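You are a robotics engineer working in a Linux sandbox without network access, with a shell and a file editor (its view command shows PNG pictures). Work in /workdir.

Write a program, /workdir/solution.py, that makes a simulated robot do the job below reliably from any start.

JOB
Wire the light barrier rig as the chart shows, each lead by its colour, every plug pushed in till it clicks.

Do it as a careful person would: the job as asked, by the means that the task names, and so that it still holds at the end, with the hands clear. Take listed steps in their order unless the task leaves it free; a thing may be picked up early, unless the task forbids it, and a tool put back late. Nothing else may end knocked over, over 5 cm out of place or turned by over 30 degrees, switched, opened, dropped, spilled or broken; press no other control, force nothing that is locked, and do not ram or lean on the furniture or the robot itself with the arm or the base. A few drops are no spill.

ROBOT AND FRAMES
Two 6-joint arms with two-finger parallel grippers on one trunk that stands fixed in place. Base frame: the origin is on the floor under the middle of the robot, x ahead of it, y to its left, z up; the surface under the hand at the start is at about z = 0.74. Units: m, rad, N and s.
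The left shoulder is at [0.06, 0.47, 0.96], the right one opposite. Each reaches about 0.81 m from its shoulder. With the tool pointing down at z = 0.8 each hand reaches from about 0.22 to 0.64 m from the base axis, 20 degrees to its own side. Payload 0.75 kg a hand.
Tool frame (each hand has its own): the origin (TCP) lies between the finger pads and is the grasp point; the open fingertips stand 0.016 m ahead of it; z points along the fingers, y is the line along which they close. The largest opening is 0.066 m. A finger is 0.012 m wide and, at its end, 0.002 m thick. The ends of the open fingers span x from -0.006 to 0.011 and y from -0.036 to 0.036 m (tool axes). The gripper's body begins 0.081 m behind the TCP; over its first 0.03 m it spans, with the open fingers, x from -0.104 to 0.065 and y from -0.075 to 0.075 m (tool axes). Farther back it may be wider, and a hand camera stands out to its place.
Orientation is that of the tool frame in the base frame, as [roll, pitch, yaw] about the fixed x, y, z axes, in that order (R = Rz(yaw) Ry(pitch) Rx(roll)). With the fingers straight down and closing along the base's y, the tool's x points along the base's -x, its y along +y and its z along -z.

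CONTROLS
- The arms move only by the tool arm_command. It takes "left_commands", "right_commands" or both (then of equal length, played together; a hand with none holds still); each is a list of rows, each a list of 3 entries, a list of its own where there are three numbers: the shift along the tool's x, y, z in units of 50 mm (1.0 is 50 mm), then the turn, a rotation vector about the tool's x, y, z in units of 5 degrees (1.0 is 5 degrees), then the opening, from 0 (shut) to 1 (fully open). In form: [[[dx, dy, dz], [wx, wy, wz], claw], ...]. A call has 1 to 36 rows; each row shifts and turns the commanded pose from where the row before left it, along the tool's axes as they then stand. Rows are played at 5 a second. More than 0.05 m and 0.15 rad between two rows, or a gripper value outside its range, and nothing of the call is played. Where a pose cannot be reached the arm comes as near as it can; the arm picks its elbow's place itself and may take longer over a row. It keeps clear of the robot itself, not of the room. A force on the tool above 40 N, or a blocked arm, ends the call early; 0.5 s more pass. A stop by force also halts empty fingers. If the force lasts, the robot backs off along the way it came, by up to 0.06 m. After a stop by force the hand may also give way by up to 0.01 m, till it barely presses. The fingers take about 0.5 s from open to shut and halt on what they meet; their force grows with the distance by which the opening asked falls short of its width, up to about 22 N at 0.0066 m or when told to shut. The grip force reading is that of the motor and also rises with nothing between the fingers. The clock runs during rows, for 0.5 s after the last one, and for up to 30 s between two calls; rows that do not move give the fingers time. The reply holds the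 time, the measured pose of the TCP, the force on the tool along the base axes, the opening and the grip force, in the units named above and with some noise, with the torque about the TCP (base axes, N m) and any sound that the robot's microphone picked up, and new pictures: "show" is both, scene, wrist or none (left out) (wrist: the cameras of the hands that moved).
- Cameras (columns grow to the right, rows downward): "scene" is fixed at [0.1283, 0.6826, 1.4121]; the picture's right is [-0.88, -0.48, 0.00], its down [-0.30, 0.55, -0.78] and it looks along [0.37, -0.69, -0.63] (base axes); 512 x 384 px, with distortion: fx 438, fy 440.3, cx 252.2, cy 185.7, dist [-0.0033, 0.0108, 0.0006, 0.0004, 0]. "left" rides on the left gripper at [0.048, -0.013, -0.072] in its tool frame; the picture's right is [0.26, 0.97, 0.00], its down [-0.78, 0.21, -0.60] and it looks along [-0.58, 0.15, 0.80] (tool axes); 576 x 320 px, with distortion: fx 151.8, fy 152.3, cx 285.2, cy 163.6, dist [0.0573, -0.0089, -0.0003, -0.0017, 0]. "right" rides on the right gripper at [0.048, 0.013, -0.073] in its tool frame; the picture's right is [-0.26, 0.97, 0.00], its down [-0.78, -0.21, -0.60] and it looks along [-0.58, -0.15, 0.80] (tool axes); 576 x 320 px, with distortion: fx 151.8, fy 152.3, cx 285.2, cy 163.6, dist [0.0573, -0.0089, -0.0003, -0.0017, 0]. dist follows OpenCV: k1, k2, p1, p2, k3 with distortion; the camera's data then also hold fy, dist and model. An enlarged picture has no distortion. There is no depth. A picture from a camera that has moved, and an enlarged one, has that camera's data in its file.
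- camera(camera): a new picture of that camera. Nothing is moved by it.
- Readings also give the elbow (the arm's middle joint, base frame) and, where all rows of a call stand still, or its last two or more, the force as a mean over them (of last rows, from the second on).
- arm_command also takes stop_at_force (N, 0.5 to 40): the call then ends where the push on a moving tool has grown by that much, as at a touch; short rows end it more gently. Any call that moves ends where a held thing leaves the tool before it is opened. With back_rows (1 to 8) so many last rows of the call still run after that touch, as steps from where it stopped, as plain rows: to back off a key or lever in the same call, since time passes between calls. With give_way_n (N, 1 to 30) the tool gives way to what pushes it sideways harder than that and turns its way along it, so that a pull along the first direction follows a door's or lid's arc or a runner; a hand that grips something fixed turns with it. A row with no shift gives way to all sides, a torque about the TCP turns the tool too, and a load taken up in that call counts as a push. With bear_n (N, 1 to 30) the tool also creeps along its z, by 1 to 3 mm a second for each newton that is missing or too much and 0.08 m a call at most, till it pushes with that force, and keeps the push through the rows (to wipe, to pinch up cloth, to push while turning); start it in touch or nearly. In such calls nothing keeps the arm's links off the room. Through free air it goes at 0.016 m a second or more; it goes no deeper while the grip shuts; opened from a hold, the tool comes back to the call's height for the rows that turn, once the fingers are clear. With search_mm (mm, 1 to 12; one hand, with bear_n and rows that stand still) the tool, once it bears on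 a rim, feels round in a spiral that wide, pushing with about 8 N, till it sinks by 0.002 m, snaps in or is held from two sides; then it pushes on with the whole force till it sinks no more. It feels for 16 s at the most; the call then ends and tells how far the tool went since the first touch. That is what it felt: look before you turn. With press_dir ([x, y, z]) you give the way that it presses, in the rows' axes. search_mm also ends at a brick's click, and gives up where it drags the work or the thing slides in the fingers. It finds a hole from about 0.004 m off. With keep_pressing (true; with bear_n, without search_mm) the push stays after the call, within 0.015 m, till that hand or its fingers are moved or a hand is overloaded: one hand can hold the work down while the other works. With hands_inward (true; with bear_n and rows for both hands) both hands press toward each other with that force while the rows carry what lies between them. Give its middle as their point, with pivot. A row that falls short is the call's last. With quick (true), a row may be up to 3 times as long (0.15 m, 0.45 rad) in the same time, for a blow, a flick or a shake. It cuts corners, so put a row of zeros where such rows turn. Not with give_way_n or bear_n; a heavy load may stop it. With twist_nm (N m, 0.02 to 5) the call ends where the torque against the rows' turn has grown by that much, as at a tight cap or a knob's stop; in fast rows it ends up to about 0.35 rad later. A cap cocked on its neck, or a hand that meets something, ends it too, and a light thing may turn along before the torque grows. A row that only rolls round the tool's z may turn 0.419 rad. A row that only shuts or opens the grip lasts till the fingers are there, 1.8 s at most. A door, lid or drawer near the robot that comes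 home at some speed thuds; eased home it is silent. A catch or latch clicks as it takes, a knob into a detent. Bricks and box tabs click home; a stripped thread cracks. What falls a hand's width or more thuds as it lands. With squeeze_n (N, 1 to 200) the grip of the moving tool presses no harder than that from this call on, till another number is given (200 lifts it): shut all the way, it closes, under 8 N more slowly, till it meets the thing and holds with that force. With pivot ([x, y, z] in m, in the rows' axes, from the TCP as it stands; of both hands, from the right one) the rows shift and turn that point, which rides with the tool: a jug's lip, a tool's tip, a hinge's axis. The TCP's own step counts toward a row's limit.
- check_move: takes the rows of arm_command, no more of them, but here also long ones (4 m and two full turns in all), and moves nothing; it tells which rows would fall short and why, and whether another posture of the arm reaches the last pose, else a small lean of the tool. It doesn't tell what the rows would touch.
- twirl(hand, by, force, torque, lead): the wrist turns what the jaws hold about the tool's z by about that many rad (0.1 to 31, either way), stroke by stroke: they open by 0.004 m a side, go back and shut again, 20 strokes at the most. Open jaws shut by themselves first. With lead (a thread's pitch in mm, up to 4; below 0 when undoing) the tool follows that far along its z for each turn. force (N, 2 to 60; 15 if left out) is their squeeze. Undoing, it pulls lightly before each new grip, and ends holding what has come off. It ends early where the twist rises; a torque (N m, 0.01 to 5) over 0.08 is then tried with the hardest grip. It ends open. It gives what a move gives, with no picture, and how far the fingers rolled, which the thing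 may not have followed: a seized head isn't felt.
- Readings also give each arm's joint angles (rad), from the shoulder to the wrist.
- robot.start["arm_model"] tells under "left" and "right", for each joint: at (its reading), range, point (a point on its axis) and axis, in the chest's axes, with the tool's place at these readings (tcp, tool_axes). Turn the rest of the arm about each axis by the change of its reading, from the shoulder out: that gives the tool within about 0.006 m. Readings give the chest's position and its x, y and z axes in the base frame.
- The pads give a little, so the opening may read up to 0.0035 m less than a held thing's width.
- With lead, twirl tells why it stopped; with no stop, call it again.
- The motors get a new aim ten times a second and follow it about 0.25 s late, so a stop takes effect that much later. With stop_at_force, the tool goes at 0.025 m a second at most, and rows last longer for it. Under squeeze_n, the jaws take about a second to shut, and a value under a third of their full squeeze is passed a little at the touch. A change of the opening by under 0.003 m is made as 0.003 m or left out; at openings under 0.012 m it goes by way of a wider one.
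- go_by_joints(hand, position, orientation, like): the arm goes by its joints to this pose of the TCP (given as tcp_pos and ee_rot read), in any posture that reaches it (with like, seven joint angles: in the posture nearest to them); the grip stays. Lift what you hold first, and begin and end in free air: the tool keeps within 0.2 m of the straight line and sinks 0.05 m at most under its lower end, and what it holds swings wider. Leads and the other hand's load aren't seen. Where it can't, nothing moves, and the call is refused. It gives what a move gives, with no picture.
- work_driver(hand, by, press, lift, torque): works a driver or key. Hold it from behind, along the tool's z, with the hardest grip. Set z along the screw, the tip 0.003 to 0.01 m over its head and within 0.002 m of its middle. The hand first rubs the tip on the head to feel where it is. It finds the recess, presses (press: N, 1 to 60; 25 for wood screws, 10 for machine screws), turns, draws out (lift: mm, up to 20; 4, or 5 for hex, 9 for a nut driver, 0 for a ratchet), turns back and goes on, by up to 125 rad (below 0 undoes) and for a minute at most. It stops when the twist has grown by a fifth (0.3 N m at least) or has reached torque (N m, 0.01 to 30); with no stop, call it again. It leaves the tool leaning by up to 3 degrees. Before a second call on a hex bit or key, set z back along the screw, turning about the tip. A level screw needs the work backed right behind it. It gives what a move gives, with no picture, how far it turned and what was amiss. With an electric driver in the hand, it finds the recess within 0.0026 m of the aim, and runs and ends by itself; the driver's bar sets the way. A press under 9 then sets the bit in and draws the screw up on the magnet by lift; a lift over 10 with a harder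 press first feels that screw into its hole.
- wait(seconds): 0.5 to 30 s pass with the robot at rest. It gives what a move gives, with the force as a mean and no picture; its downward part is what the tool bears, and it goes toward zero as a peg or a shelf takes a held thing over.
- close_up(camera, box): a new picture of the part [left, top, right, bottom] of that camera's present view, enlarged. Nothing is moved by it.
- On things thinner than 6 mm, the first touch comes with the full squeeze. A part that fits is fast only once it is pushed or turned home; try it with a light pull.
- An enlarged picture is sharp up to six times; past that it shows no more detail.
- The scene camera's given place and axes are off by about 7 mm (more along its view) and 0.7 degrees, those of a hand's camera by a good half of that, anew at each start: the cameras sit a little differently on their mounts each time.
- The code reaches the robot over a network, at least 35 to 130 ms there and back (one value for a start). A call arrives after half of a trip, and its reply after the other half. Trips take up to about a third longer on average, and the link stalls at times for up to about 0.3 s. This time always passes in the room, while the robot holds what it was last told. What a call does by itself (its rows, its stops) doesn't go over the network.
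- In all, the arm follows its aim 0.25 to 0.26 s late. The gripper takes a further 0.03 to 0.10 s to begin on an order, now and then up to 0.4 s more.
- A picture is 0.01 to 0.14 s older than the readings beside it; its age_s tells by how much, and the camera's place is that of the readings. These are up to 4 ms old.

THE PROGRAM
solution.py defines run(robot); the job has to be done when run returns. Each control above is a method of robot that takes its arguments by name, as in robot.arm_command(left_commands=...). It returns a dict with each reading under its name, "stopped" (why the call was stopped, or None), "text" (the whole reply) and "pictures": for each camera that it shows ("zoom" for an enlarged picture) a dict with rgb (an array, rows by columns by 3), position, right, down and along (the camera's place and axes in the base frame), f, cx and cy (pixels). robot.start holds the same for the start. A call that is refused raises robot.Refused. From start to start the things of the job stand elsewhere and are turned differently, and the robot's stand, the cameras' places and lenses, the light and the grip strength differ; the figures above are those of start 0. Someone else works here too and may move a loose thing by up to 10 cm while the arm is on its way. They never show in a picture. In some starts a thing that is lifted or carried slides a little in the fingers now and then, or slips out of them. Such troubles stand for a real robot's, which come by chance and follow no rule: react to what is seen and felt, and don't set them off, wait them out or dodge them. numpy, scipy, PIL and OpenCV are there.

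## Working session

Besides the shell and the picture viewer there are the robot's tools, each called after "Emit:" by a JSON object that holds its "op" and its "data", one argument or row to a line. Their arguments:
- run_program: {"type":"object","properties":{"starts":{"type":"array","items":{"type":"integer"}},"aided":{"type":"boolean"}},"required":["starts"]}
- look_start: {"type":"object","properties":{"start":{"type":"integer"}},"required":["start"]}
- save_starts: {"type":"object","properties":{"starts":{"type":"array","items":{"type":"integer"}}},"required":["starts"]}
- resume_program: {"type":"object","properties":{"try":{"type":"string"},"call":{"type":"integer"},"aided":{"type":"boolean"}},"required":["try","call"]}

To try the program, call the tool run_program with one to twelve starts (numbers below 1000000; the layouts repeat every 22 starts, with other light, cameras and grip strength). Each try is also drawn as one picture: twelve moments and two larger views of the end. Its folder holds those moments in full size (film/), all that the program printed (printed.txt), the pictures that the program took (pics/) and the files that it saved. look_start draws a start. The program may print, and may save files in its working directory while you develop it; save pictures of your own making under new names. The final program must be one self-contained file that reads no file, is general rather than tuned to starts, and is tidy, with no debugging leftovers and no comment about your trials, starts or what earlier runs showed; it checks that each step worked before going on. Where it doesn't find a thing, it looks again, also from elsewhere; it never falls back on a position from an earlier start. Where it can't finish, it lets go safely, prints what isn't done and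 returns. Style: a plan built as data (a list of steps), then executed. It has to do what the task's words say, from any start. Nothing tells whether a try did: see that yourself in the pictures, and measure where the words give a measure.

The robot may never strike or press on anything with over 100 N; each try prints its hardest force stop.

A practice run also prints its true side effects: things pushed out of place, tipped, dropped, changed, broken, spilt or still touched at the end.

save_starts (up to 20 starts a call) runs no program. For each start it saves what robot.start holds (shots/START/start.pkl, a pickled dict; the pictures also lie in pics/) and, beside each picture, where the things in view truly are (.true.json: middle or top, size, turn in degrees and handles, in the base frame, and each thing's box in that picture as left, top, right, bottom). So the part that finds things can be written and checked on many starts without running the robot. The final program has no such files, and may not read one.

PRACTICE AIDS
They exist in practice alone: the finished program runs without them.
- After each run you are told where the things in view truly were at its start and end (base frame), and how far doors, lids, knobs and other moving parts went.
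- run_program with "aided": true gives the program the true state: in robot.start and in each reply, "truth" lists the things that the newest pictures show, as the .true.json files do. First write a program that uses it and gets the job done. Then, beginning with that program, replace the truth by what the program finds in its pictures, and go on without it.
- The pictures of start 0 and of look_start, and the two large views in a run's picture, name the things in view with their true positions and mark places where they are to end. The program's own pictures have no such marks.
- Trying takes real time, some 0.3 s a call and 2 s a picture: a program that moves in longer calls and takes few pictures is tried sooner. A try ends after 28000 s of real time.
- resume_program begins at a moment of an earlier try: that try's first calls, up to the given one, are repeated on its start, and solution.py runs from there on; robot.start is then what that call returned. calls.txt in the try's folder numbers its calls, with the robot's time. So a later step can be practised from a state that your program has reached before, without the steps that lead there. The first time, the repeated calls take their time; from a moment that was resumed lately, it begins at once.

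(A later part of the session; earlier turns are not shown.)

View /workdir/v/a.png

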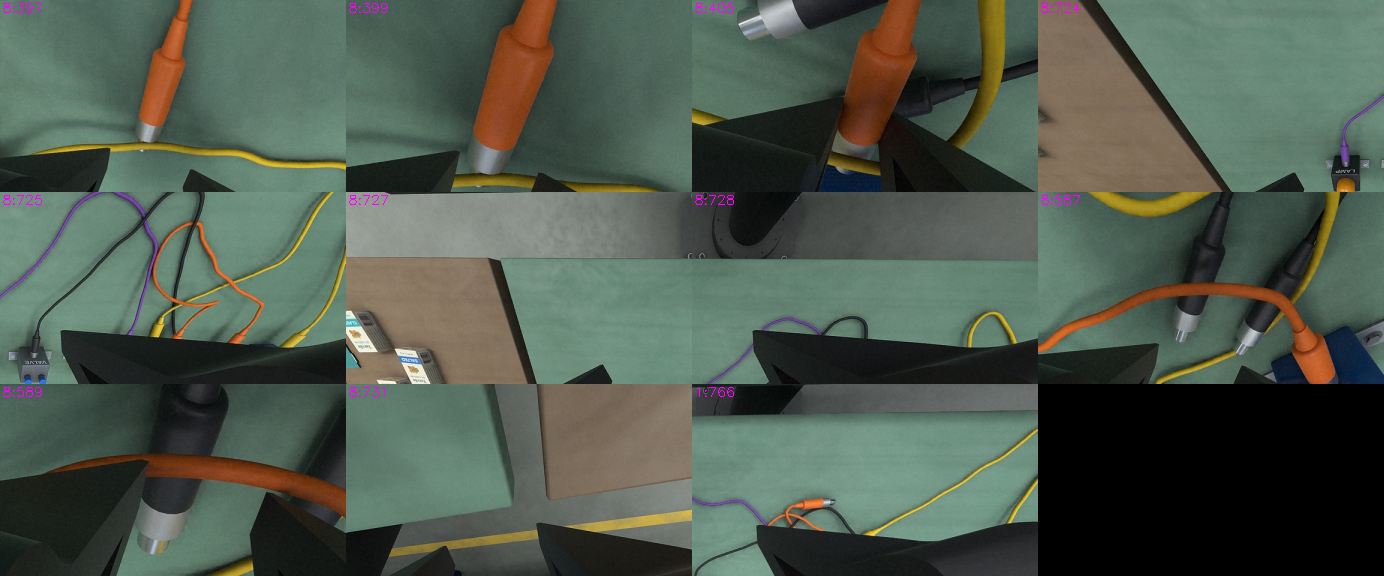

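```bash
cd /workdir && ls && wc -l src/*.py && cat src/a_geom.py src/b_arm.py
```

```text
base.py
brief.py
build.py
devtail.py
e1.py
ed.py
hd.py
kin.py
lay.py
mont.py
old
pics
pics.py
pushes.py
runs
shots
showlog.py
solution.py
src
start0
t1.py
t2.py
t3.py
t4.py
v
vis.py
x1.py
    1 src/0_dev.py
  174 src/a_geom.py
  201 src/b_arm.py
  104 src/c_see.py
  142 src/d_rig.py
  111 src/e_plugs.py
   68 src/f_grips.py
  293 src/g_job.py
 1094 total
"""Wire the light barrier rig as its chart shows.

The hands first measure the sockets, which also calibrates their joints and cameras, and read the
chart. From that a plan is built as a list of steps, and each step is carried out and checked.
"""
import copy
import itertools
import re
from collections import Counter
from dataclasses import dataclass

import cv2
import numpy as np
from numpy.linalg import inv, norm
from scipy.optimize import least_squares
from scipy.spatial.transform import Rotation
from scipy.special import ndtr

MM = 0.001
DEG = np.pi / 180
UP = np.array([0.0, 0.0, 1.0])
TABLE = 0.74
MAT_COLOUR = np.array([106.0, 140.0, 122.0])

# The rig: a row of level sockets, each marked by a thin bright ring.
SOCKET_HEIGHT = TABLE + 36 * MM
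RING_RADIUS = 5.61 * MM
RING_WIDTH = 0.65 * MM
PORT_PITCH = 48 * MM
SOCKET_NAMES = ("SENDER", "RECEIVER", "port 1", "port 2", "port 3", "port 4", "VALVE", "LAMP")
SOCKET_PLACES = np.array([315, 195, 72, 24, -24, -72, -195, -315]) * MM
DEVICE_HEIGHTS = np.array([64, 64, 64, 64, 64, 64, 88, 104]) * MM
PORTS = (2, 3, 4, 5)

# A plug, measured back from its tip: pin, metal nut, coloured body, boot.
PLUG_RADIUS = 7.3 * MM
NUT_FRONT, BODY_FRONT, BODY_BACK, PLUG_LENGTH = 11 * MM, 22 * MM, 52.6 * MM, 65 * MM
HOME_DEPTH = 10.5 * MM
LYING_HEIGHT = TABLE + PLUG_RADIUS
COLOURS = ("yellow", "orange", "black", "purple")


class Setback(Exception):
    """An action did not have the effect that it should."""


# ---------------------------------------------------------------------------------- geometry

def unit(v):
    v = np.asarray(v, float)
    return v / norm(v, axis=-1, keepdims=True)


def rotation(vector):
    return Rotation.from_rotvec(vector).as_matrix()


def heading(yaw):
    return np.array([np.cos(yaw), np.sin(yaw), 0.0])


def yaw_of(v):
    return np.arctan2(v[1], v[0])


def wrapped(angle):
    return (angle + np.pi) % (2 * np.pi) - np.pi


def frame(origin, axes=np.eye(3)):
    pose = np.eye(4)
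    pose[:3, :3], pose[:3, 3] = axes, origin
    return pose


def pointing(origin, direction):
    """The frame whose x is the given direction and whose y is level."""
    ahead, left = unit(direction), unit(np.cross(UP, direction))
    return frame(origin, np.column_stack([ahead, left, np.cross(ahead, left)]))


def attitude(yaw, pitch=0.0, roll=0.0):
    """Tool axes for fingers that point down, swung forward by pitch and to the left by roll."""
    return Rotation.from_euler("ZXY", [yaw, roll, -pitch]).as_matrix() @ np.diag([-1.0, 1.0, -1.0])


def placed(pose, points):
    return np.asarray(points) @ pose[:3, :3].T + pose[:3, 3]


def shifted(pose, shift):
    return frame(pose[:3, 3] + shift, pose[:3, :3])


def nudged(pose, twist):
    """The pose shifted by twist[:3] and turned about its own origin by twist[3:]."""
    return frame(pose[:3, 3] + twist[:3], rotation(twist[3:]) @ pose[:3, :3])


def twist_between(start, end):
    return np.r_[end[:3, 3] - start[:3, 3], Rotation.from_matrix(end[:3, :3] @ start[:3, :3].T).as_rotvec()]


def plane_grid(centre, across, down, width, height, cell):
    """The points of a rectangle in space, laid out like the pixels of a picture."""
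    u, v = (cell * (np.arange(n) - (n - 1) / 2) for n in (round(width / cell), round(height / cell)))
    return centre + u[None, :, None] * across + v[:, None, None] * down


def lattice(*axes):
    return np.stack(np.meshgrid(*axes, indexing="ij"), -1).reshape(-1, len(axes))


class View:
    """A hand camera's picture, with its lens and its pose."""

    def __init__(self, picture, arm):
        self.rgb = (picture["rgb"] * arm.colour_gain).astype(np.float32)
        self.focal = np.array([picture["f"], picture.get("fy") or picture["f"]])
        self.centre = np.array([picture["cx"], picture["cy"]])
        self.radial = picture.get("dist", (0.0, 0.0))[:2]
        axes = Rotation.from_matrix(np.column_stack([picture[key] for key in ("right", "down", "along")]))
        self.read_pose = frame(picture["position"], axes.as_matrix())
        self.arm, self.joints, self.read_tool = arm, arm.joints, arm.read_pose
        self.opening = arm.reading("opening")
        self.locate()

    def locate(self):
        """Work out where the tool and the camera truly were, by the arm's present calibration."""
        self.tool = self.arm.corrected(self.read_tool, self.joints)
        self.pose = self.tool @ self.arm.mount_error() @ inv(self.read_tool) @ self.read_pose
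        self.origin, self.axes = self.pose[:3, 3], self.pose[:3, :3]

    def project(self, points):
        local = (points - self.origin) @ self.axes
        flat = np.clip(local[..., :2] / np.maximum(local[..., 2:], 1e-4), -9, 9)
        r2 = np.minimum((flat * flat).sum(-1, keepdims=True), 5.0)
        return flat * (1 + r2 * (self.radial[0] + r2 * self.radial[1])) * self.focal + self.centre

    def rays(self, pixels):
        flat = (np.asarray(pixels, float) - self.centre) / self.focal
        return unit(np.concatenate([flat, np.ones_like(flat[..., :1])], -1) @ self.axes.T)

    def on_plane(self, pixels, point, normal):
        rays = self.rays(pixels)
        return self.origin + rays * ((point - self.origin) @ normal / (rays @ normal))[..., None]

    def shows(self, points):
        pixels = self.project(points)
        return ((pixels >= 1) & (pixels <= np.array(self.rgb.shape[1::-1]) - 2)).all(-1)

    def shows_freely(self, points, margin=1.5 * MM):
        """Which points are in the picture and not behind one of the hand's own fingers."""
        eye = placed(inv(self.tool), self.origin) - FINGER_APEX
        rays, free = (points - self.origin) @ self.tool[:3, :3], self.shows(points)
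        for back in np.arange(0, 61, 12) * MM:
            share = (-back - eye[2]) / np.maximum(rays[..., 2], 1e-6)
            x, y = eye[0] + share * rays[..., 0], eye[1] + share * rays[..., 1]
            free &= (share > 1) | (x > 0.3 * back + margin) | (abs(y) < self.opening / 2 + 0.1 * back - margin)
        return free

    def sample(self, pixels, image=None):
        return cv2.remap(self.rgb if image is None else image, pixels.astype(np.float32), None,
                         cv2.INTER_LINEAR, borderMode=cv2.BORDER_REPLICATE)

    def pixel_size(self, point):
        return (point - self.origin) @ self.axes[:, 2] / self.focal[0]

    def flatten(self, grid):
        """The picture redrawn on a plane grid."""
        middle = grid[len(grid) // 2, grid.shape[1] // 2]
        blur = np.clip(0.5 * norm(grid[0, 1] - grid[0, 0]) / self.pixel_size(middle), 0.4, 3.0)
        return self.sample(self.project(grid), cv2.GaussianBlur(self.rgb, (0, 0), blur))


# -------------------------------------------------------------------------------------- arms

FULL_OPENING = 66 * MM
FINGER_APEX = np.array([8.7, 0.0, 16.0]) * MM
JOINT_STIFFNESS = np.array([70.0, 220.0, 300.0, 70.0, 135.0, 10.0])
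JOINT_DROOP = np.array([0.0, -7.0, 2.0, -4.0, -2.0, 1.0]) * 1e-3
JOINT_FRICTION = np.array([1.5, 13.0, 6.5, 2.0, 3.0, 3.0]) * 1e-3


class Chain:
    """The kinematics of one arm."""

    def __init__(self, start, side):
        model, chest = start["arm_model"][side], np.array(start["chest position"])
        self.used = [i for i, axis in enumerate(model["axis"]) if np.any(axis)]
        self.axes = unit(np.array(model["axis"])[self.used])
        self.points = np.array(model["point"])[self.used] + chest
        self.rest = np.array(model["at"])[self.used]
        self.limits = np.array(model["range"])[self.used]
        self.tool = frame(model["tcp"] + chest, Rotation.from_matrix(np.transpose(model["tool_axes"])).as_matrix())

    def pose_and_jacobian(self, joints):
        axes, points, link = [], [], np.eye(4)
        for axis, point, turn in zip(self.axes, self.points, rotation(self.axes * (joints - self.rest)[:, None])):
            axes.append(link[:3, :3] @ axis)
            points.append(placed(link, point))
            link = link @ frame(point - turn @ point, turn)
        pose = link @ self.tool
        return pose, np.hstack([np.cross(axes, pose[:3, 3] - points), axes]).T

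    def pose(self, joints):
        return self.pose_and_jacobian(joints)[0]

    def solve(self, goal, joints=None):
        """The joint angles, elbow up, that put the tool at the goal; None if there are none."""
        if joints is None:
            sense, bearing = self.axes[0, 2], yaw_of(goal[:3, 3] - self.points[0])
            swivel = wrapped(bearing - yaw_of(np.cross(goal[:3, 1], UP)))
            joints = np.array([sense * bearing, 0.4, 1.7, 0.0, 1.0, sense * swivel])
        for _ in range(30):
            pose, jacobian = self.pose_and_jacobian(joints)
            miss = twist_between(pose, goal)
            if norm(miss) < 1e-5:
                return joints
            step = np.linalg.solve(jacobian.T @ jacobian + 1e-6 * np.eye(6), jacobian.T @ miss)
            joints = joints + step * min(1.0, 0.4 / norm(step))
        return None

    def leeway(self, goal):
        """How far (rad) the joints stay from their stops, a stretched elbow and a straight wrist."""
        joints = self.solve(goal)
        if joints is None:
            return -1.0
        return min((joints - self.limits[:, 0]).min(), (self.limits[:, 1] - joints).min(),
                   joints[2] - 0.5, joints[4] - 0.1)


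class Arm:
    """One arm with its gripper and camera. Poses are true ones unless they are called read."""

    def __init__(self, robot, side):
        self.robot, self.side, self.reply = robot, side, robot.start
        self.sign = 1 if side == "left" else -1
        self.chain = Chain(robot.start, side)
        self.joint_errors, self.mount_twist = np.zeros(6), np.zeros(6)
        self.aim, self.claw, self.colour_gain = self.read_pose, 1.0, np.ones(3)
        self.lean, self.heard = np.zeros(6), []
        self.lens = View(robot.start["pictures"][side], self)

    def reading(self, name):
        return np.array(self.reply[f"{self.side}_{name}"])

    @property
    def joints(self):
        return self.reading("joint angles")[self.chain.used]

    @property
    def read_pose(self):
        return frame(self.reading("tcp_pos"), Rotation.from_euler("xyz", self.reading("ee_rot")).as_matrix())

    @property
    def pose(self):
        return self.corrected(self.read_pose, self.joints)

    @property
    def jacobian(self):
        return self.chain.pose_and_jacobian(self.joints + self.joint_errors)[1]

    def corrected(self, read_pose, joints):
        return self.chain.pose(joints + self.joint_errors) @ inv(self.chain.pose(joints)) @ read_pose

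    def mount_error(self):
        return nudged(frame(FINGER_APEX), self.mount_twist) @ frame(-FINGER_APEX)

    def station(self, x, y, z, yaw, pitch, roll=0):
        """A pose given in m and degrees for the left hand, mirrored for the right."""
        return frame([x, self.sign * y, z], attitude(self.sign * yaw * DEG, pitch * DEG, self.sign * roll * DEG))

    def rows(self, aims):
        """The command rows that lead the commanded pose through the aims."""
        rows = []
        for start, end in zip([self.aim] + aims, aims):
            twist = twist_between(np.eye(4), inv(start) @ end)
            count = int(max(norm(twist[:3]) / 0.045, norm(twist[3:]) / 0.145)) + 1
            shift, turn = twist[:3] / count, twist[3:] / count
            rows += [[(rotation(-i * turn) @ shift / 0.05).tolist(), (turn / (5 * DEG)).tolist(), float(self.claw)]
                     for i in range(count)]
        return rows

    def steer(self, aims, **options):
        """Play the rows for the aims, and tell whether all of them were played."""
        rows = self.rows(aims)
        for first in range(0, len(rows), 36):
            self.reply = self.robot.arm_command(**{f"{self.side}_commands": rows[first:first + 36]},
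                                                show="none", **options)
            self.heard += re.findall(r"\w+", str(self.reply.get("heard", "")))
            if self.reply["stopped"] or "out of reach" in self.reply["text"]:
                self.aim = self.read_pose
                return False
        self.aim = aims[-1]
        return True

    def route(self, goals, stride):
        """Aims on straight lines through the goals, leading each joint by what its friction takes."""
        joints, aims = self.joints, []
        for goal in goals:
            first, last = joints, self.chain.solve(goal)
            if last is None:
                raise Setback(f"the {self.side} hand cannot reach that far")
            last = last - self.joint_errors
            start, end = self.chain.pose(first)[:3, 3], self.chain.pose(last)[:3, 3]
            count = int(max(norm(end - start) / stride, abs(last - first).max() / 0.12)) + 1
            for share in np.arange(1, count + 1) / count:
                between = first + share * (last - first)
                on_line = frame(start + share * (end - start), self.chain.pose(between)[:3, :3])
                solved = self.chain.solve(on_line, between)
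                before, joints = joints, between if solved is None else solved
                self.lean_toward(joints - before)
                aims.append(self.chain.pose(joints + JOINT_DROOP + JOINT_FRICTION * self.lean))
        return aims

    def lean_toward(self, turns):
        """Note which way (-1 to 1) each joint is driven against its friction, and give the change."""
        before, self.lean = self.lean, np.clip(self.lean + turns / 0.002, -1, 1)
        return self.lean - before

    def move(self, *goals, stride=35 * MM):
        if not self.steer(self.route(goals, stride)):
            raise Setback(f"the {self.side} arm was held up: {self.reply['stopped'] or 'out of reach'}")

    def edge_to(self, goal):
        """A short move that also makes up for what the last one missed."""
        miss, jacobian = twist_between(self.pose, goal), self.jacobian
        reversal = 0.8 * JOINT_FRICTION * self.lean_toward(np.linalg.solve(jacobian, miss))
        if not self.steer([nudged(self.aim, miss + jacobian @ reversal)]):
            raise Setback(f"the {self.side} hand met something")

    def pushing(self, aim, force):
        """Where to aim so that the tool stays where the given aim puts it and pushes with this force."""
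        joints = self.joints
        lead = self.jacobian[:3].T @ force / JOINT_STIFFNESS
        return nudged(aim, twist_between(self.chain.pose(joints), self.chain.pose(joints + lead)))

    def relax(self):
        """Stay in place and stop pushing."""
        self.lean = np.zeros(6)
        self.steer([self.chain.pose(self.joints + JOINT_DROOP)])

    def set_opening(self, width):
        self.claw = width / FULL_OPENING
        self.steer([self.aim] * 2)

    def zoom(self, box):
        reply = self.robot.close_up(camera=self.side, box=[float(edge) for edge in box])
        return View(reply["pictures"]["zoom"], self)

    def present_view(self):
        """The camera's whole field as it stands now, without a new picture."""
        view = copy.copy(self.lens)
        view.read_pose = self.read_pose @ inv(view.read_tool) @ view.read_pose
        view.joints, view.read_tool, view.opening = self.joints, self.read_pose, self.reading("opening")
        view.locate()
        return view

    def look_at(self, points):
        """An enlarged picture that takes in all the points."""
        pixels = self.present_view().project(np.asarray(points))
        size = np.array(self.lens.rgb.shape[1::-1])
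        half = size * np.clip((np.ptp(pixels, axis=0) / size).max(), 1 / 6, 0.9) / 2
        middle = np.clip((pixels.min(0) + pixels.max(0)) / 2, half, size - half)
        return self.zoom(np.r_[middle - half, middle + half])

    def look_around(self, point, radius):
        return self.look_at(point + radius * np.vstack([np.eye(3), -np.eye(3)]))

    def look_wide(self):
        """The two enlarged halves of the strip that the fingers leave free."""
        height, width = self.lens.rgb.shape[:2]
        return [self.zoom([left, 0, left + width / 2, height / 2]) for left in (0, width / 2)]
```

```bash
cd /workdir && cat src/c_see.py src/d_rig.py
```

```text
# ------------------------------------------------------------------------- colours and edges

def ramp(value, none, full):
    return np.clip((value - none) / (full - none), 0, 1).astype(np.float32)


def classify(rgb, ground):
    """For each pixel, from 0 to 1, how much it looks like each material; ground is the backdrop's brightness."""
    logs = np.log(rgb + 8)
    red, blue, light = logs[..., 0] - logs[..., 1], logs[..., 2] - logs[..., 1], rgb.max(-1) / ground
    grey = ramp(abs(red), 0.2, 0.1) * ramp(abs(blue), 0.35, 0.2)
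    return {"yellow": ramp(blue, -0.3, -0.6) * ramp(red, -0.15, 0.0) * ramp(red, 0.42, 0.3),
            "orange": ramp(red, 0.3, 0.42) * ramp(blue, -0.1, -0.3),
            "purple": ramp(blue, 0.15, 0.4) * ramp(red, 0.02, 0.2),
            "black": ramp(light, 0.75, 0.55) * ramp(abs(red), 0.22, 0.12) * ramp(abs(blue), 0.4, 0.25),
            "bright": grey * ramp(light, 0.6, 0.85),
            "mat": ramp(red, -0.1, -0.17) * ramp(abs(blue + 0.12), 0.3, 0.2)}


def mosaic(views, grid):
    """The views joined on a plane grid, which cells they show, and from where each cell was seen."""
    image, eyes = np.zeros((2, *grid.shape), np.float32)
    nearest = np.full(grid.shape[:2], np.inf)
    for view in views:
        distance = np.where(view.shows_freely(grid), norm(grid - view.origin, axis=-1), np.inf)
        better = distance < nearest
        image[better], eyes[better], nearest[better] = view.flatten(grid)[better], view.origin, distance[better]
    return image, np.isfinite(nearest), eyes


def balance_colours(arm):
    """Set the camera's gains so that the mat, which fills most of its view, has its proper colour."""
    pixels = np.vstack([view.rgb[::4, ::4].reshape(-1, 3) for view in arm.look_wide()])
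    mat = pixels[classify(pixels, 255)["mat"] > 0.1]
    if len(mat) > 0.1 * len(pixels):
        arm.colour_gain = arm.colour_gain * MAT_COLOUR / np.median(mat, axis=0)


def edge_normals(view, points, tangents):
    pixels = view.project(points)
    along = unit(view.project(points + 0.1 * MM * tangents) - pixels)
    return pixels, along, along[:, ::-1] * [-1, 1]


def snap_outline(view, image, outline, state, spread, reaches):
    """Adjust the state till outline(state), points with their tangents, lies on the image's edges.

    spread is how far the state is expected to be from zero, and reaches are the distances over
    which edges are sought, round by round. Also gives the share of points that found their edge.
    """
    image = cv2.GaussianBlur(image, (0, 0), 0.9)
    for reach in reaches:
        points, tangents = outline(state)
        pixels, along, normals = edge_normals(view, points, tangents)
        span = max(2.5, reach / view.pixel_size(points.mean(0)))
        offsets = np.arange(-span - 1, span + 1.01, 0.25)
        across = pixels[:, None] + offsets[:, None] * normals[:, None]
        profiles = np.mean([view.sample(across + slide * along[:, None], image) for slide in (-2, 0, 2)], axis=0)
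        slopes = norm(np.atleast_3d(profiles[:, 8:] - profiles[:, :-8]), axis=2)
        offsets = offsets[4:-4]
        peaks = (slopes * np.exp(-(offsets / span) ** 2)).argmax(1)
        strength = slopes[np.arange(len(peaks)), peaks]
        crest = np.maximum(slopes - 0.7 * strength[:, None], 1e-6) * (abs(offsets - offsets[peaks, None]) < 3)
        edges = pixels + np.average(np.broadcast_to(offsets, crest.shape), 1, crest)[:, None] * normals
        weights = ramp(strength, 3, 15) * view.shows(points)

        def misses(trial):
            return ((view.project(outline(trial)[0]) - edges) * normals).sum(1)

        state = least_squares(lambda trial: np.r_[np.arcsinh(misses(trial) / (0.1 * span)) * weights, trial / spread],
                              state, x_scale=spread, max_nfev=15).x
    return state, np.mean((abs(misses(state)) < 1.5) & (weights > 0.3))


def finger_outline(opening):
    """Points and tangents, in the tool frame, on the fingertips' edges as the camera sees them."""
    corners = np.array([[14.7, 15.8, -15], [8.7, 1.6, 16], [8.7, 0, 16], [-1.2, 0, 16], [-12.6, 3.2, -15]]) * MM
    points, tangents = [], []
    for side, (first, last) in itertools.product((1, -1), ((0, 1), (2, 3), (3, 4))):
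        start, end = (corners[[first, last]] + [0, opening / 2, 0]) * [1, side, 1]
        points += list(np.linspace(start, end, 12)[1:-1])
        tangents += [side * unit(end - start)] * 10
    return np.array(points), np.array(tangents)


def camera_shift(views):
    """How far the camera sits from its given place, from pictures of the open fingers before changing backdrops."""
    view = views[0]
    backdrop = np.max([cv2.GaussianBlur(each.rgb.max(-1), (0, 0), 0.7) for each in views], axis=0)
    backdrop = np.clip(backdrop, 40, 150)
    points, tangents = finger_outline(FULL_OPENING)

    def outline(shift):
        return placed(view.tool, points + view.arm.mount_twist[:3] - shift), tangents @ view.tool[:3, :3].T

    trials = lattice(*[np.arange(-16, 16.1, 1.25) * MM] * 3)
    pixels, normals = view.project(outline(trials[:, None])[0]), edge_normals(view, *outline(0))[2]
    contrast = view.sample(pixels + 3 * normals, backdrop) - view.sample(pixels - 3 * normals, backdrop)
    shift, support = snap_outline(view, backdrop, outline, trials[contrast.sum(1).argmax()],
                                  np.full(3, 10 * MM), (1.5 * MM, 0.7 * MM))
    DEBUG.append(support)  #dev
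    return shift if support > 0.5 else None


# ----------------------------------------------------------------------------------- the rig

def find_ring(view, guess, inward, width, height):
    """The most ring-like spot in a window on the rig's front."""
    cell = 0.5 * MM
    grid = plane_grid(guess, np.cross(inward, UP), -UP, width + 16 * MM, height + 16 * MM, cell)
    light = np.log(view.flatten(grid).sum(-1) + 30)
    spokes = []
    for angle in np.arange(16) * np.pi / 8:
        def at(radius):
            shift = np.float32([[1, 0, -radius * np.cos(angle) / cell], [0, 1, -radius * np.sin(angle) / cell]])
            return cv2.warpAffine(light, shift, light.shape[::-1], borderMode=cv2.BORDER_REPLICATE)
        spokes.append(np.maximum(at(RING_RADIUS - 0.3 * MM), at(RING_RADIUS + 0.4 * MM))
                      - np.maximum.reduce([at(0), at(2 * MM), at(3.6 * MM)]))
    score = np.sort(spokes, axis=0)[1:6].mean(0) * view.shows(grid)
    return grid[np.unravel_index(score.argmax(), score.shape)], score.max()


def fit_ring(view, guess, inward, width=24 * MM, height=24 * MM):
    """The centre of the socket near the guess, its distance judged by its size; None if none shows."""
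    centre, score = find_ring(view, guess, inward, width, height)
    if score < 0.08:
        return None
    for _ in range(2):
        pixel = view.pixel_size(centre)
        span = np.arange(-int(14 * MM / pixel), int(14 * MM / pixel) + 1, max(1, int(0.25 * MM / pixel)))
        pixels = lattice(span, span) + view.project(centre).astype(int)
        spots = view.on_plane(pixels, centre, inward)
        near = view.shows(spots) & (abs(norm(spots - centre, axis=1) - RING_RADIUS) < 1.4 * MM + 1.5 * pixel)
        if near.sum() < 40:
            return None
        rays, seen = view.rays(pixels[near]), view.rgb[pixels[near, 1], pixels[near, 0]]
        shading = np.c_[np.ones(len(rays)), unit(spots[near] - centre) @ pointing(centre, inward)[:3, 1:3]]

        def misfit(state):
            middle = centre + state[:3] * MM - view.origin
            outside = norm(rays * (middle @ inward / (rays @ inward))[:, None] - middle, axis=1) - RING_RADIUS
            zones = ndtr((outside[:, None] + [1.0, RING_WIDTH / 2, -RING_WIDTH / 2]) / (pixel * np.exp(state[3])))
            basis = (zones[:, :, None] * shading[:, None]).reshape(len(rays), -1)
            return (seen - basis @ np.linalg.lstsq(basis, seen, rcond=None)[0]).ravel()

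        fit = least_squares(misfit, np.zeros(4), method="lm", diff_step=1e-4, max_nfev=100)
        centre = centre + fit.x[:3] * MM
        if not 0.03 < view.pixel_size(centre) * view.focal[0] < 0.8:
            return None
    unexplained = fit.fun.var() / seen.var(0).mean()
    DEBUG.append((score, unexplained, np.exp(fit.x[3])))  #dev
    return centre if unexplained < 0.5 else None


def find_block(views):
    """Roughly where the yellow block is, or None."""
    grid = plane_grid(np.array([0.55, 0.0, SOCKET_HEIGHT]), -heading(90 * DEG), -heading(0), 0.9, 0.5, 3 * MM)
    image, seen, _ = mosaic(views, grid)
    yellow = (classify(image, 255)["yellow"] * seen > 0.5).astype(np.uint8)
    count, labels, stats, _ = cv2.connectedComponentsWithStats(cv2.erode(yellow, np.ones((7, 7), np.uint8)))
    return grid[labels == 1 + stats[1:, cv2.CC_STAT_AREA].argmax()].mean(0) if count > 1 else None


def find_ports(view):
    """The block's four ports from left to right: the lowest even row of dark spots on yellow."""
    yellow = classify(cv2.GaussianBlur(view.rgb, (0, 0), 0.8), 255)["yellow"] > 0.5
    if not yellow.any():
        return None
    yellow &= view.rgb[..., 0] > 0.55 * np.median(view.rgb[yellow, 0])
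    _, _, stats, middles = cv2.connectedComponentsWithStats((~yellow).astype(np.uint8))
    spots = view.on_plane(middles, SOCKET_HEIGHT * UP, UP)
    areas = stats[:, cv2.CC_STAT_AREA] * (view.pixel_size(spots) / RING_RADIUS) ** 2 / np.pi
    spots = sorted(spots[(areas > 0.3) & (areas < 2)], key=lambda spot: -spot[1])
    rows = []
    for row in itertools.combinations(spots, 4):
        gaps = np.diff(row, axis=0)
        if np.ptp(gaps, axis=0).max() < 0.15 * PORT_PITCH and abs(norm(gaps[1]) / PORT_PITCH - 1) < 0.25:
            rows.append(np.array(row))
    return min(rows, key=lambda row: row[:, 0].mean(), default=None)


def read_chart(views, rig):
    """The lead colour for each socket from left to right, or None.

    Under the chart's row of devices eight lines hang side by side, one from each socket. Scan
    lines across the paper that cut just eight thin strokes, two of each colour, vote on their order.
    """
    votes = Counter()
    for slope in np.arange(-12, 13, 3) * DEG:
        axes = rig.pose[:3, :3] @ rotation([slope, 0, 0])
        grid = plane_grid(placed(rig.pose, [0.13, 0, 0.12]), -axes[:, 1], -axes[:, 2], 0.9, 0.3, MM)
        image, seen, _ = mosaic(views, grid[::3])
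        white = np.percentile(image[seen].min(-1), 97) if seen.any() else 255
        paper = (image.min(-1) > 0.6 * white) & (image.min(-1) > 0.7 * image.max(-1))
        kinds = classify(image, 0.8 * white)
        likeness = np.stack([kinds[colour] * (0.3 if colour == "black" else 1) for colour in COLOURS], -1)
        for blank, row in zip(paper, likeness):
            changes = np.flatnonzero(np.diff(blank)) + 1
            strokes = [row[start:end].sum(0) for start, end in zip(changes, changes[1:])
                       if not blank[start] and 2 <= end - start <= 12]
            found = tuple(COLOURS[stroke.argmax()] for stroke in strokes if stroke.max() > 0.3)
            if sorted(found) == sorted(COLOURS * 2):
                votes[found] += 1
    DEBUG.append(votes)  #dev
    return next((found for found, count in votes.most_common(1) if count >= 3), None)


class Rig:
    """The row of sockets. Its frame lies amid the block's ports, with x pointing into them."""

    def __init__(self, ports):
        self.pose = pointing(ports.mean(0), np.cross(ports[0] - ports[-1], UP))

    @property
    def inward(self):
        return self.pose[:3, 0]

    @property
    def sockets(self):
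        return self.pose[:3, 3] + SOCKET_PLACES[:, None] * self.pose[:3, 1]

    def local(self, points):
        return placed(inv(self.pose), points)


def calibrate(rig, arms, sightings):
    """Fit the rig's place, the joints' zero errors and the cameras' turns to (view, socket, pixel) sightings."""
    def adopt(state):
        rig.pose = pointing([*state[:2], SOCKET_HEIGHT], heading(state[2]))
        for arm, errors in zip(arms, state[3:].reshape(len(arms), -1)):
            arm.joint_errors, arm.mount_twist[3:] = errors[:6].copy(), errors[6:]
        for view, _, _ in sightings:
            view.locate()

    def misfit(state):
        adopt(state)
        misses = [(view.project(rig.sockets[socket]) - pixel) / view.focal for view, socket, pixel in sightings]
        return np.r_[np.arcsinh(np.ravel(misses) / 0.002), state[3:] / usual]

    usual = np.tile([20, 10, 10, 35, 20, 40, 6, 6, 6], len(arms)) * 1e-3
    start = np.r_[rig.pose[:2, 3], yaw_of(rig.inward),
                  np.ravel([np.r_[arm.joint_errors, arm.mount_twist[3:]] for arm in arms])]
    fit = least_squares(misfit, start, x_scale=0.01, ftol=1e-4, max_nfev=30)
    adopt(fit.x)
    return np.sinh(fit.fun[:2 * len(sightings)]) * 2  #dev
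```

```bash
cd /workdir && cat src/e_plugs.py src/f_grips.py
```

```text
# --------------------------------------------------------------------------------- the plugs
# A plug's pose has its origin at the tip and its x along the way that the plug points.

class Map:
    """A patch of the table seen from above, with what each spot of it looks like."""

    def __init__(self, views, pose, length, width, cell):
        self.pose, self.cell = pose, cell
        self.grid = plane_grid(pose[:3, 3], pose[:3, 0], pose[:3, 1], length, width, cell)
        image, self.seen, self.eyes = mosaic(views, self.grid)
        self.image = image  #dev
        mat = classify(image, 255)["mat"] * self.seen
        window = (int(0.08 / cell),) * 2
        ground = (cv2.blur(image[..., 1] * mat, window) + 0.01 * MAT_COLOUR[1]) / (cv2.blur(mat, window) + 0.01)
        self.on_mat = cv2.blur(mat, window) > 0.2
        self.kinds = {name: likeness * self.seen for name, likeness in classify(image, ground).items()}

    def share(self, kinds, points):
        """How much of the table at these points looks like one of the kinds."""
        cells = placed(inv(self.pose), points)[None, :, :2] / self.cell + (np.array(self.seen.shape[::-1]) - 1) / 2
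        return sum(cv2.remap(self.kinds[kind], cells.astype(np.float32), None, cv2.INTER_LINEAR).mean()
                   for kind in kinds)

    def plugs(self, colour, where):
        """The poses of what looks like a plug of that colour in the cells given, the likeliest first."""
        span = np.arange(-int(30 * MM / self.cell), int(30 * MM / self.cell) + 1) * self.cell
        x, y = np.meshgrid(span, span)
        middle, turns, scores = (BODY_FRONT + BODY_BACK) / 2, np.arange(0, 360, 7.5) * DEG, []
        for turn in turns:
            back, aside = middle - x * np.cos(turn) - y * np.sin(turn), abs(y * np.cos(turn) - x * np.sin(turn))

            def patch(first, last, inner, outer):
                inside = np.minimum.reduce([back - first, last - back, aside - inner, outer - aside])
                weights = ramp(inside, -self.cell / 2, self.cell / 2)
                return weights / weights.sum()

            body = patch(BODY_FRONT, BODY_BACK, -1, PLUG_RADIUS - MM)
            flanks = patch(BODY_FRONT, BODY_BACK, PLUG_RADIUS + 2 * MM, PLUG_RADIUS + 6 * MM)
            nut = patch(NUT_FRONT, BODY_FRONT - MM, -1, PLUG_RADIUS - 2 * MM)
            scores.append(cv2.filter2D(self.kinds[colour], -1, body - 0.7 * flanks - 0.3 * nut)
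                          + 0.4 * cv2.filter2D(self.kinds["bright"], -1, nut))
        best, score, found = np.argmax(scores, axis=0), np.max(scores, axis=0) * where * self.on_mat, []
        while score.max() > 0.75 and len(found) < 4:
            cell = np.unravel_index(score.argmax(), score.shape)
            DEBUG.append(score.max())  #dev
            direction = self.pose[:3, :3] @ heading(turns[best[cell]])
            found.append(pointing(self.grid[cell] + middle * direction, direction))
            local = placed(inv(found[-1]), self.grid)
            score[(abs(local[..., 0] + middle) < 30 * MM) & (abs(local[..., 1]) < 11 * MM)] = 0
        DEBUG.append(-score.max())  #dev
        return found


def on_plug(pose, eye, back, share, radius=PLUG_RADIUS):
    """Points on the plug's mantle, so far back from the tip and so far round toward the contour seen from eye."""
    local = placed(inv(pose), eye)
    angle = np.arctan2(local[2], local[1]) + share * np.arccos(PLUG_RADIUS / norm(local[1:]))
    return placed(pose, np.column_stack([-back, radius * np.cos(angle), radius * np.sin(angle)]))


def fit_plug(view, guess, colour, spread):
    """The pose of the plug near the guess, or None if there is none.

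    spread is how far it may be off: along, aside and up (mm), in pitch and in yaw (degrees).
    """
    spread = np.multiply(spread, [MM, MM, MM, DEG, DEG])
    pivot = frame([-(BODY_FRONT + BODY_BACK) / 2, 0, 0])
    mat = classify(view.rgb, 255)["mat"] * ramp(view.rgb[..., 1], 60, 80) > 0.5
    kinds = classify(cv2.GaussianBlur(view.rgb, (0, 0), 2), np.median(np.r_[view.rgb[mat, 1], MAT_COLOUR[1]]))

    def posed(state):
        return guess @ nudged(pivot, np.insert(state, 3, 0)) @ inv(pivot)

    def look(kind, states, backs, shares, radius=PLUG_RADIUS):
        back, share = lattice(np.multiply(backs, MM), shares).T

        def spots(state):
            return on_plug(posed(state), view.origin, back, share, radius)

        motions = np.array([spots(step) - spots(-step) for step in np.diag(spread)]) / 2
        pixels = view.project(spots(0 * spread) + np.tensordot(states / spread, motions, 1))
        return view.sample(pixels, kinds[kind]).mean(1)

    def likeness(states):
        body = look(colour, states, (23.5, 26, 32, 40, 46, 50), (-0.6, -0.3, 0, 0.3, 0.6))
        nut = [(12.5, 15, 18, 20.5), (-0.4, -0.2, 0, 0.2, 0.4)]
        flanks = look(colour, states, (26, 34, 42, 46, 50), (-1, 1), PLUG_RADIUS + 2 * MM)
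        return body - 0.5 * flanks + 0.5 * (look("bright", states, *nut) - look(colour, states, *nut))

    steps = [np.arange(-int(2.5 * size / step), int(2.5 * size / step) + 1) * step
             for size, step in zip(spread, [1.5 * MM, 1.5 * MM, 3 * MM, 8 * DEG, 5 * DEG])]
    trials = lattice(*steps)
    state = trials[(likeness(trials) - 0.02 * ((trials / spread) ** 2).sum(1)).argmax()]

    sides = lattice(np.linspace(NUT_FRONT + 1.5 * MM, BODY_BACK - 3 * MM, 22), [-1, 1])
    back, share = np.vstack([sides, lattice([NUT_FRONT, BODY_FRONT], np.linspace(-0.75, 0.75, 11))]).T
    free = view.shows_freely(on_plug(posed(state), view.origin, back, share), margin=0)
    back, share = back[free], share[free]
    if len(back) < 20:
        return None

    def outline(trial):
        points, lengthwise = on_plug(posed(trial), view.origin, back, share), abs(share) == 1
        further = on_plug(posed(trial), view.origin, back + MM * lengthwise, share + 0.01 * ~lengthwise)
        return points, unit(further - points)

    state, support = snap_outline(view, view.rgb, outline, state, spread, np.array([2, 1.2, 0.6, 0.4]) * MM)
    DEBUG.append((view, outline(state)[0], state, support, likeness(state[None])[0]))  #dev
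    return posed(state) if support > 0.45 and likeness(state[None])[0] > 0.5 else None


# ------------------------------------------------------------------------------------- grips

HOVER_OPENING, PICK_OPENING, HELD_OPENING = 38 * MM, 24 * MM, 13.9 * MM
USUAL_BACK = 31 * MM
PAD_MIDDLE = 3 * MM
FINGERTIPS = lattice([-1.2, 8.7], [-13.6, 13.6], [16]) * MM
HAND_HULL = MM * np.vstack(
    [lattice(np.linspace(-104, 65, 12), np.linspace(-75, 75, 11), [-81, -130]),
     lattice([30, 52, 75], [-38, 0, 38], [-52])]
    + [lattice([-1.2 - 0.37 * up, 8.7 + 0.19 * up], np.array([-1, 1]) * (13.6 + 0.44 * up), [16 - up])
       for up in range(0, 97, 8)])
STAND_FRONT, STAND_TOP = 0.175, 0.84


@dataclass(frozen=True)
class Grip:
    """How a hand takes a plug: how far back from its tip, at what pitch and roll, and turned how far from its line."""
    back: float
    pitch: float
    roll: float = 0.0
    turn: float = 0.0

    def tool(self, plug):
        """The tool's pose on a level plug, the fingertips reaching almost as low as its underside."""
        axes = attitude(yaw_of(plug[:3, 0]) + self.turn, self.pitch, self.roll)
        lowest = ((FINGERTIPS - [PAD_MIDDLE, 0, 0]) @ axes[2]).min()
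        depth = (lowest + PLUG_RADIUS - 1 * MM) / axes[2, 2]
        return frame(placed(plug, [-self.back, 0, 0]) - axes @ [PAD_MIDDLE, 0, depth], axes)

    @property
    def held(self):
        """The plug's pose in the tool's frame, for a grip along its line."""
        return inv(Grip(self.back, self.pitch).tool(np.eye(4)))

    def footprint(self, plug):
        """The spots of the table that the fingertips come down on and sweep over."""
        spots = lattice(np.linspace(-8, 8, 9), [-15, -13, -11, -9.5, 9.5, 11, 13, 15], [-5]) * MM
        return placed(plug @ frame([-self.back, 0, 0], rotation(self.turn * UP)), spots)


@dataclass(frozen=True)
class Approach:
    """The arm that pushes a plug in, and the pitch and roll of its hand."""
    arm: Arm
    pitch: float
    roll: float

    def takes(self, arm, grip):
        """Whether a plug in this grip can be pushed in without being laid down first."""
        return (arm is self.arm and grip.turn == 0 and np.isclose(grip.pitch, self.pitch)
                and abs(grip.roll) < 10 * DEG and 24 * MM < grip.back < 42 * MM)


def pushing_pose(tip, inward, roll, held):
    """The tool's pose that puts a plug, given in the tool's frame, at the tip's place, pointing inward."""
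    return pointing(tip, inward) @ frame(np.zeros(3), rotation([roll, 0, 0])) @ inv(held)


def headroom(tool, rig, seated):
    """How far the hand at this pose stays from the robot's stand, the rig, the chart and the seated plugs."""
    points = placed(tool, HAND_HULL)
    x, y, z = rig.local(points).T[..., None]
    aside = abs(y - SOCKET_PLACES)
    stand = np.maximum(points[:, 0] - STAND_FRONT, points[:, 2] - STAND_TOP)
    devices = np.maximum(np.maximum(-x, aside - 32 * MM), points[:, 2:] - TABLE - DEVICE_HEIGHTS)
    plugs = np.maximum(-x - PLUG_LENGTH, np.maximum(aside, z) - PLUG_RADIUS)[:, sorted(seated)]
    return min(stand.min(), devices.min(), plugs.min(initial=1.0), 70 * MM - x.max())
```

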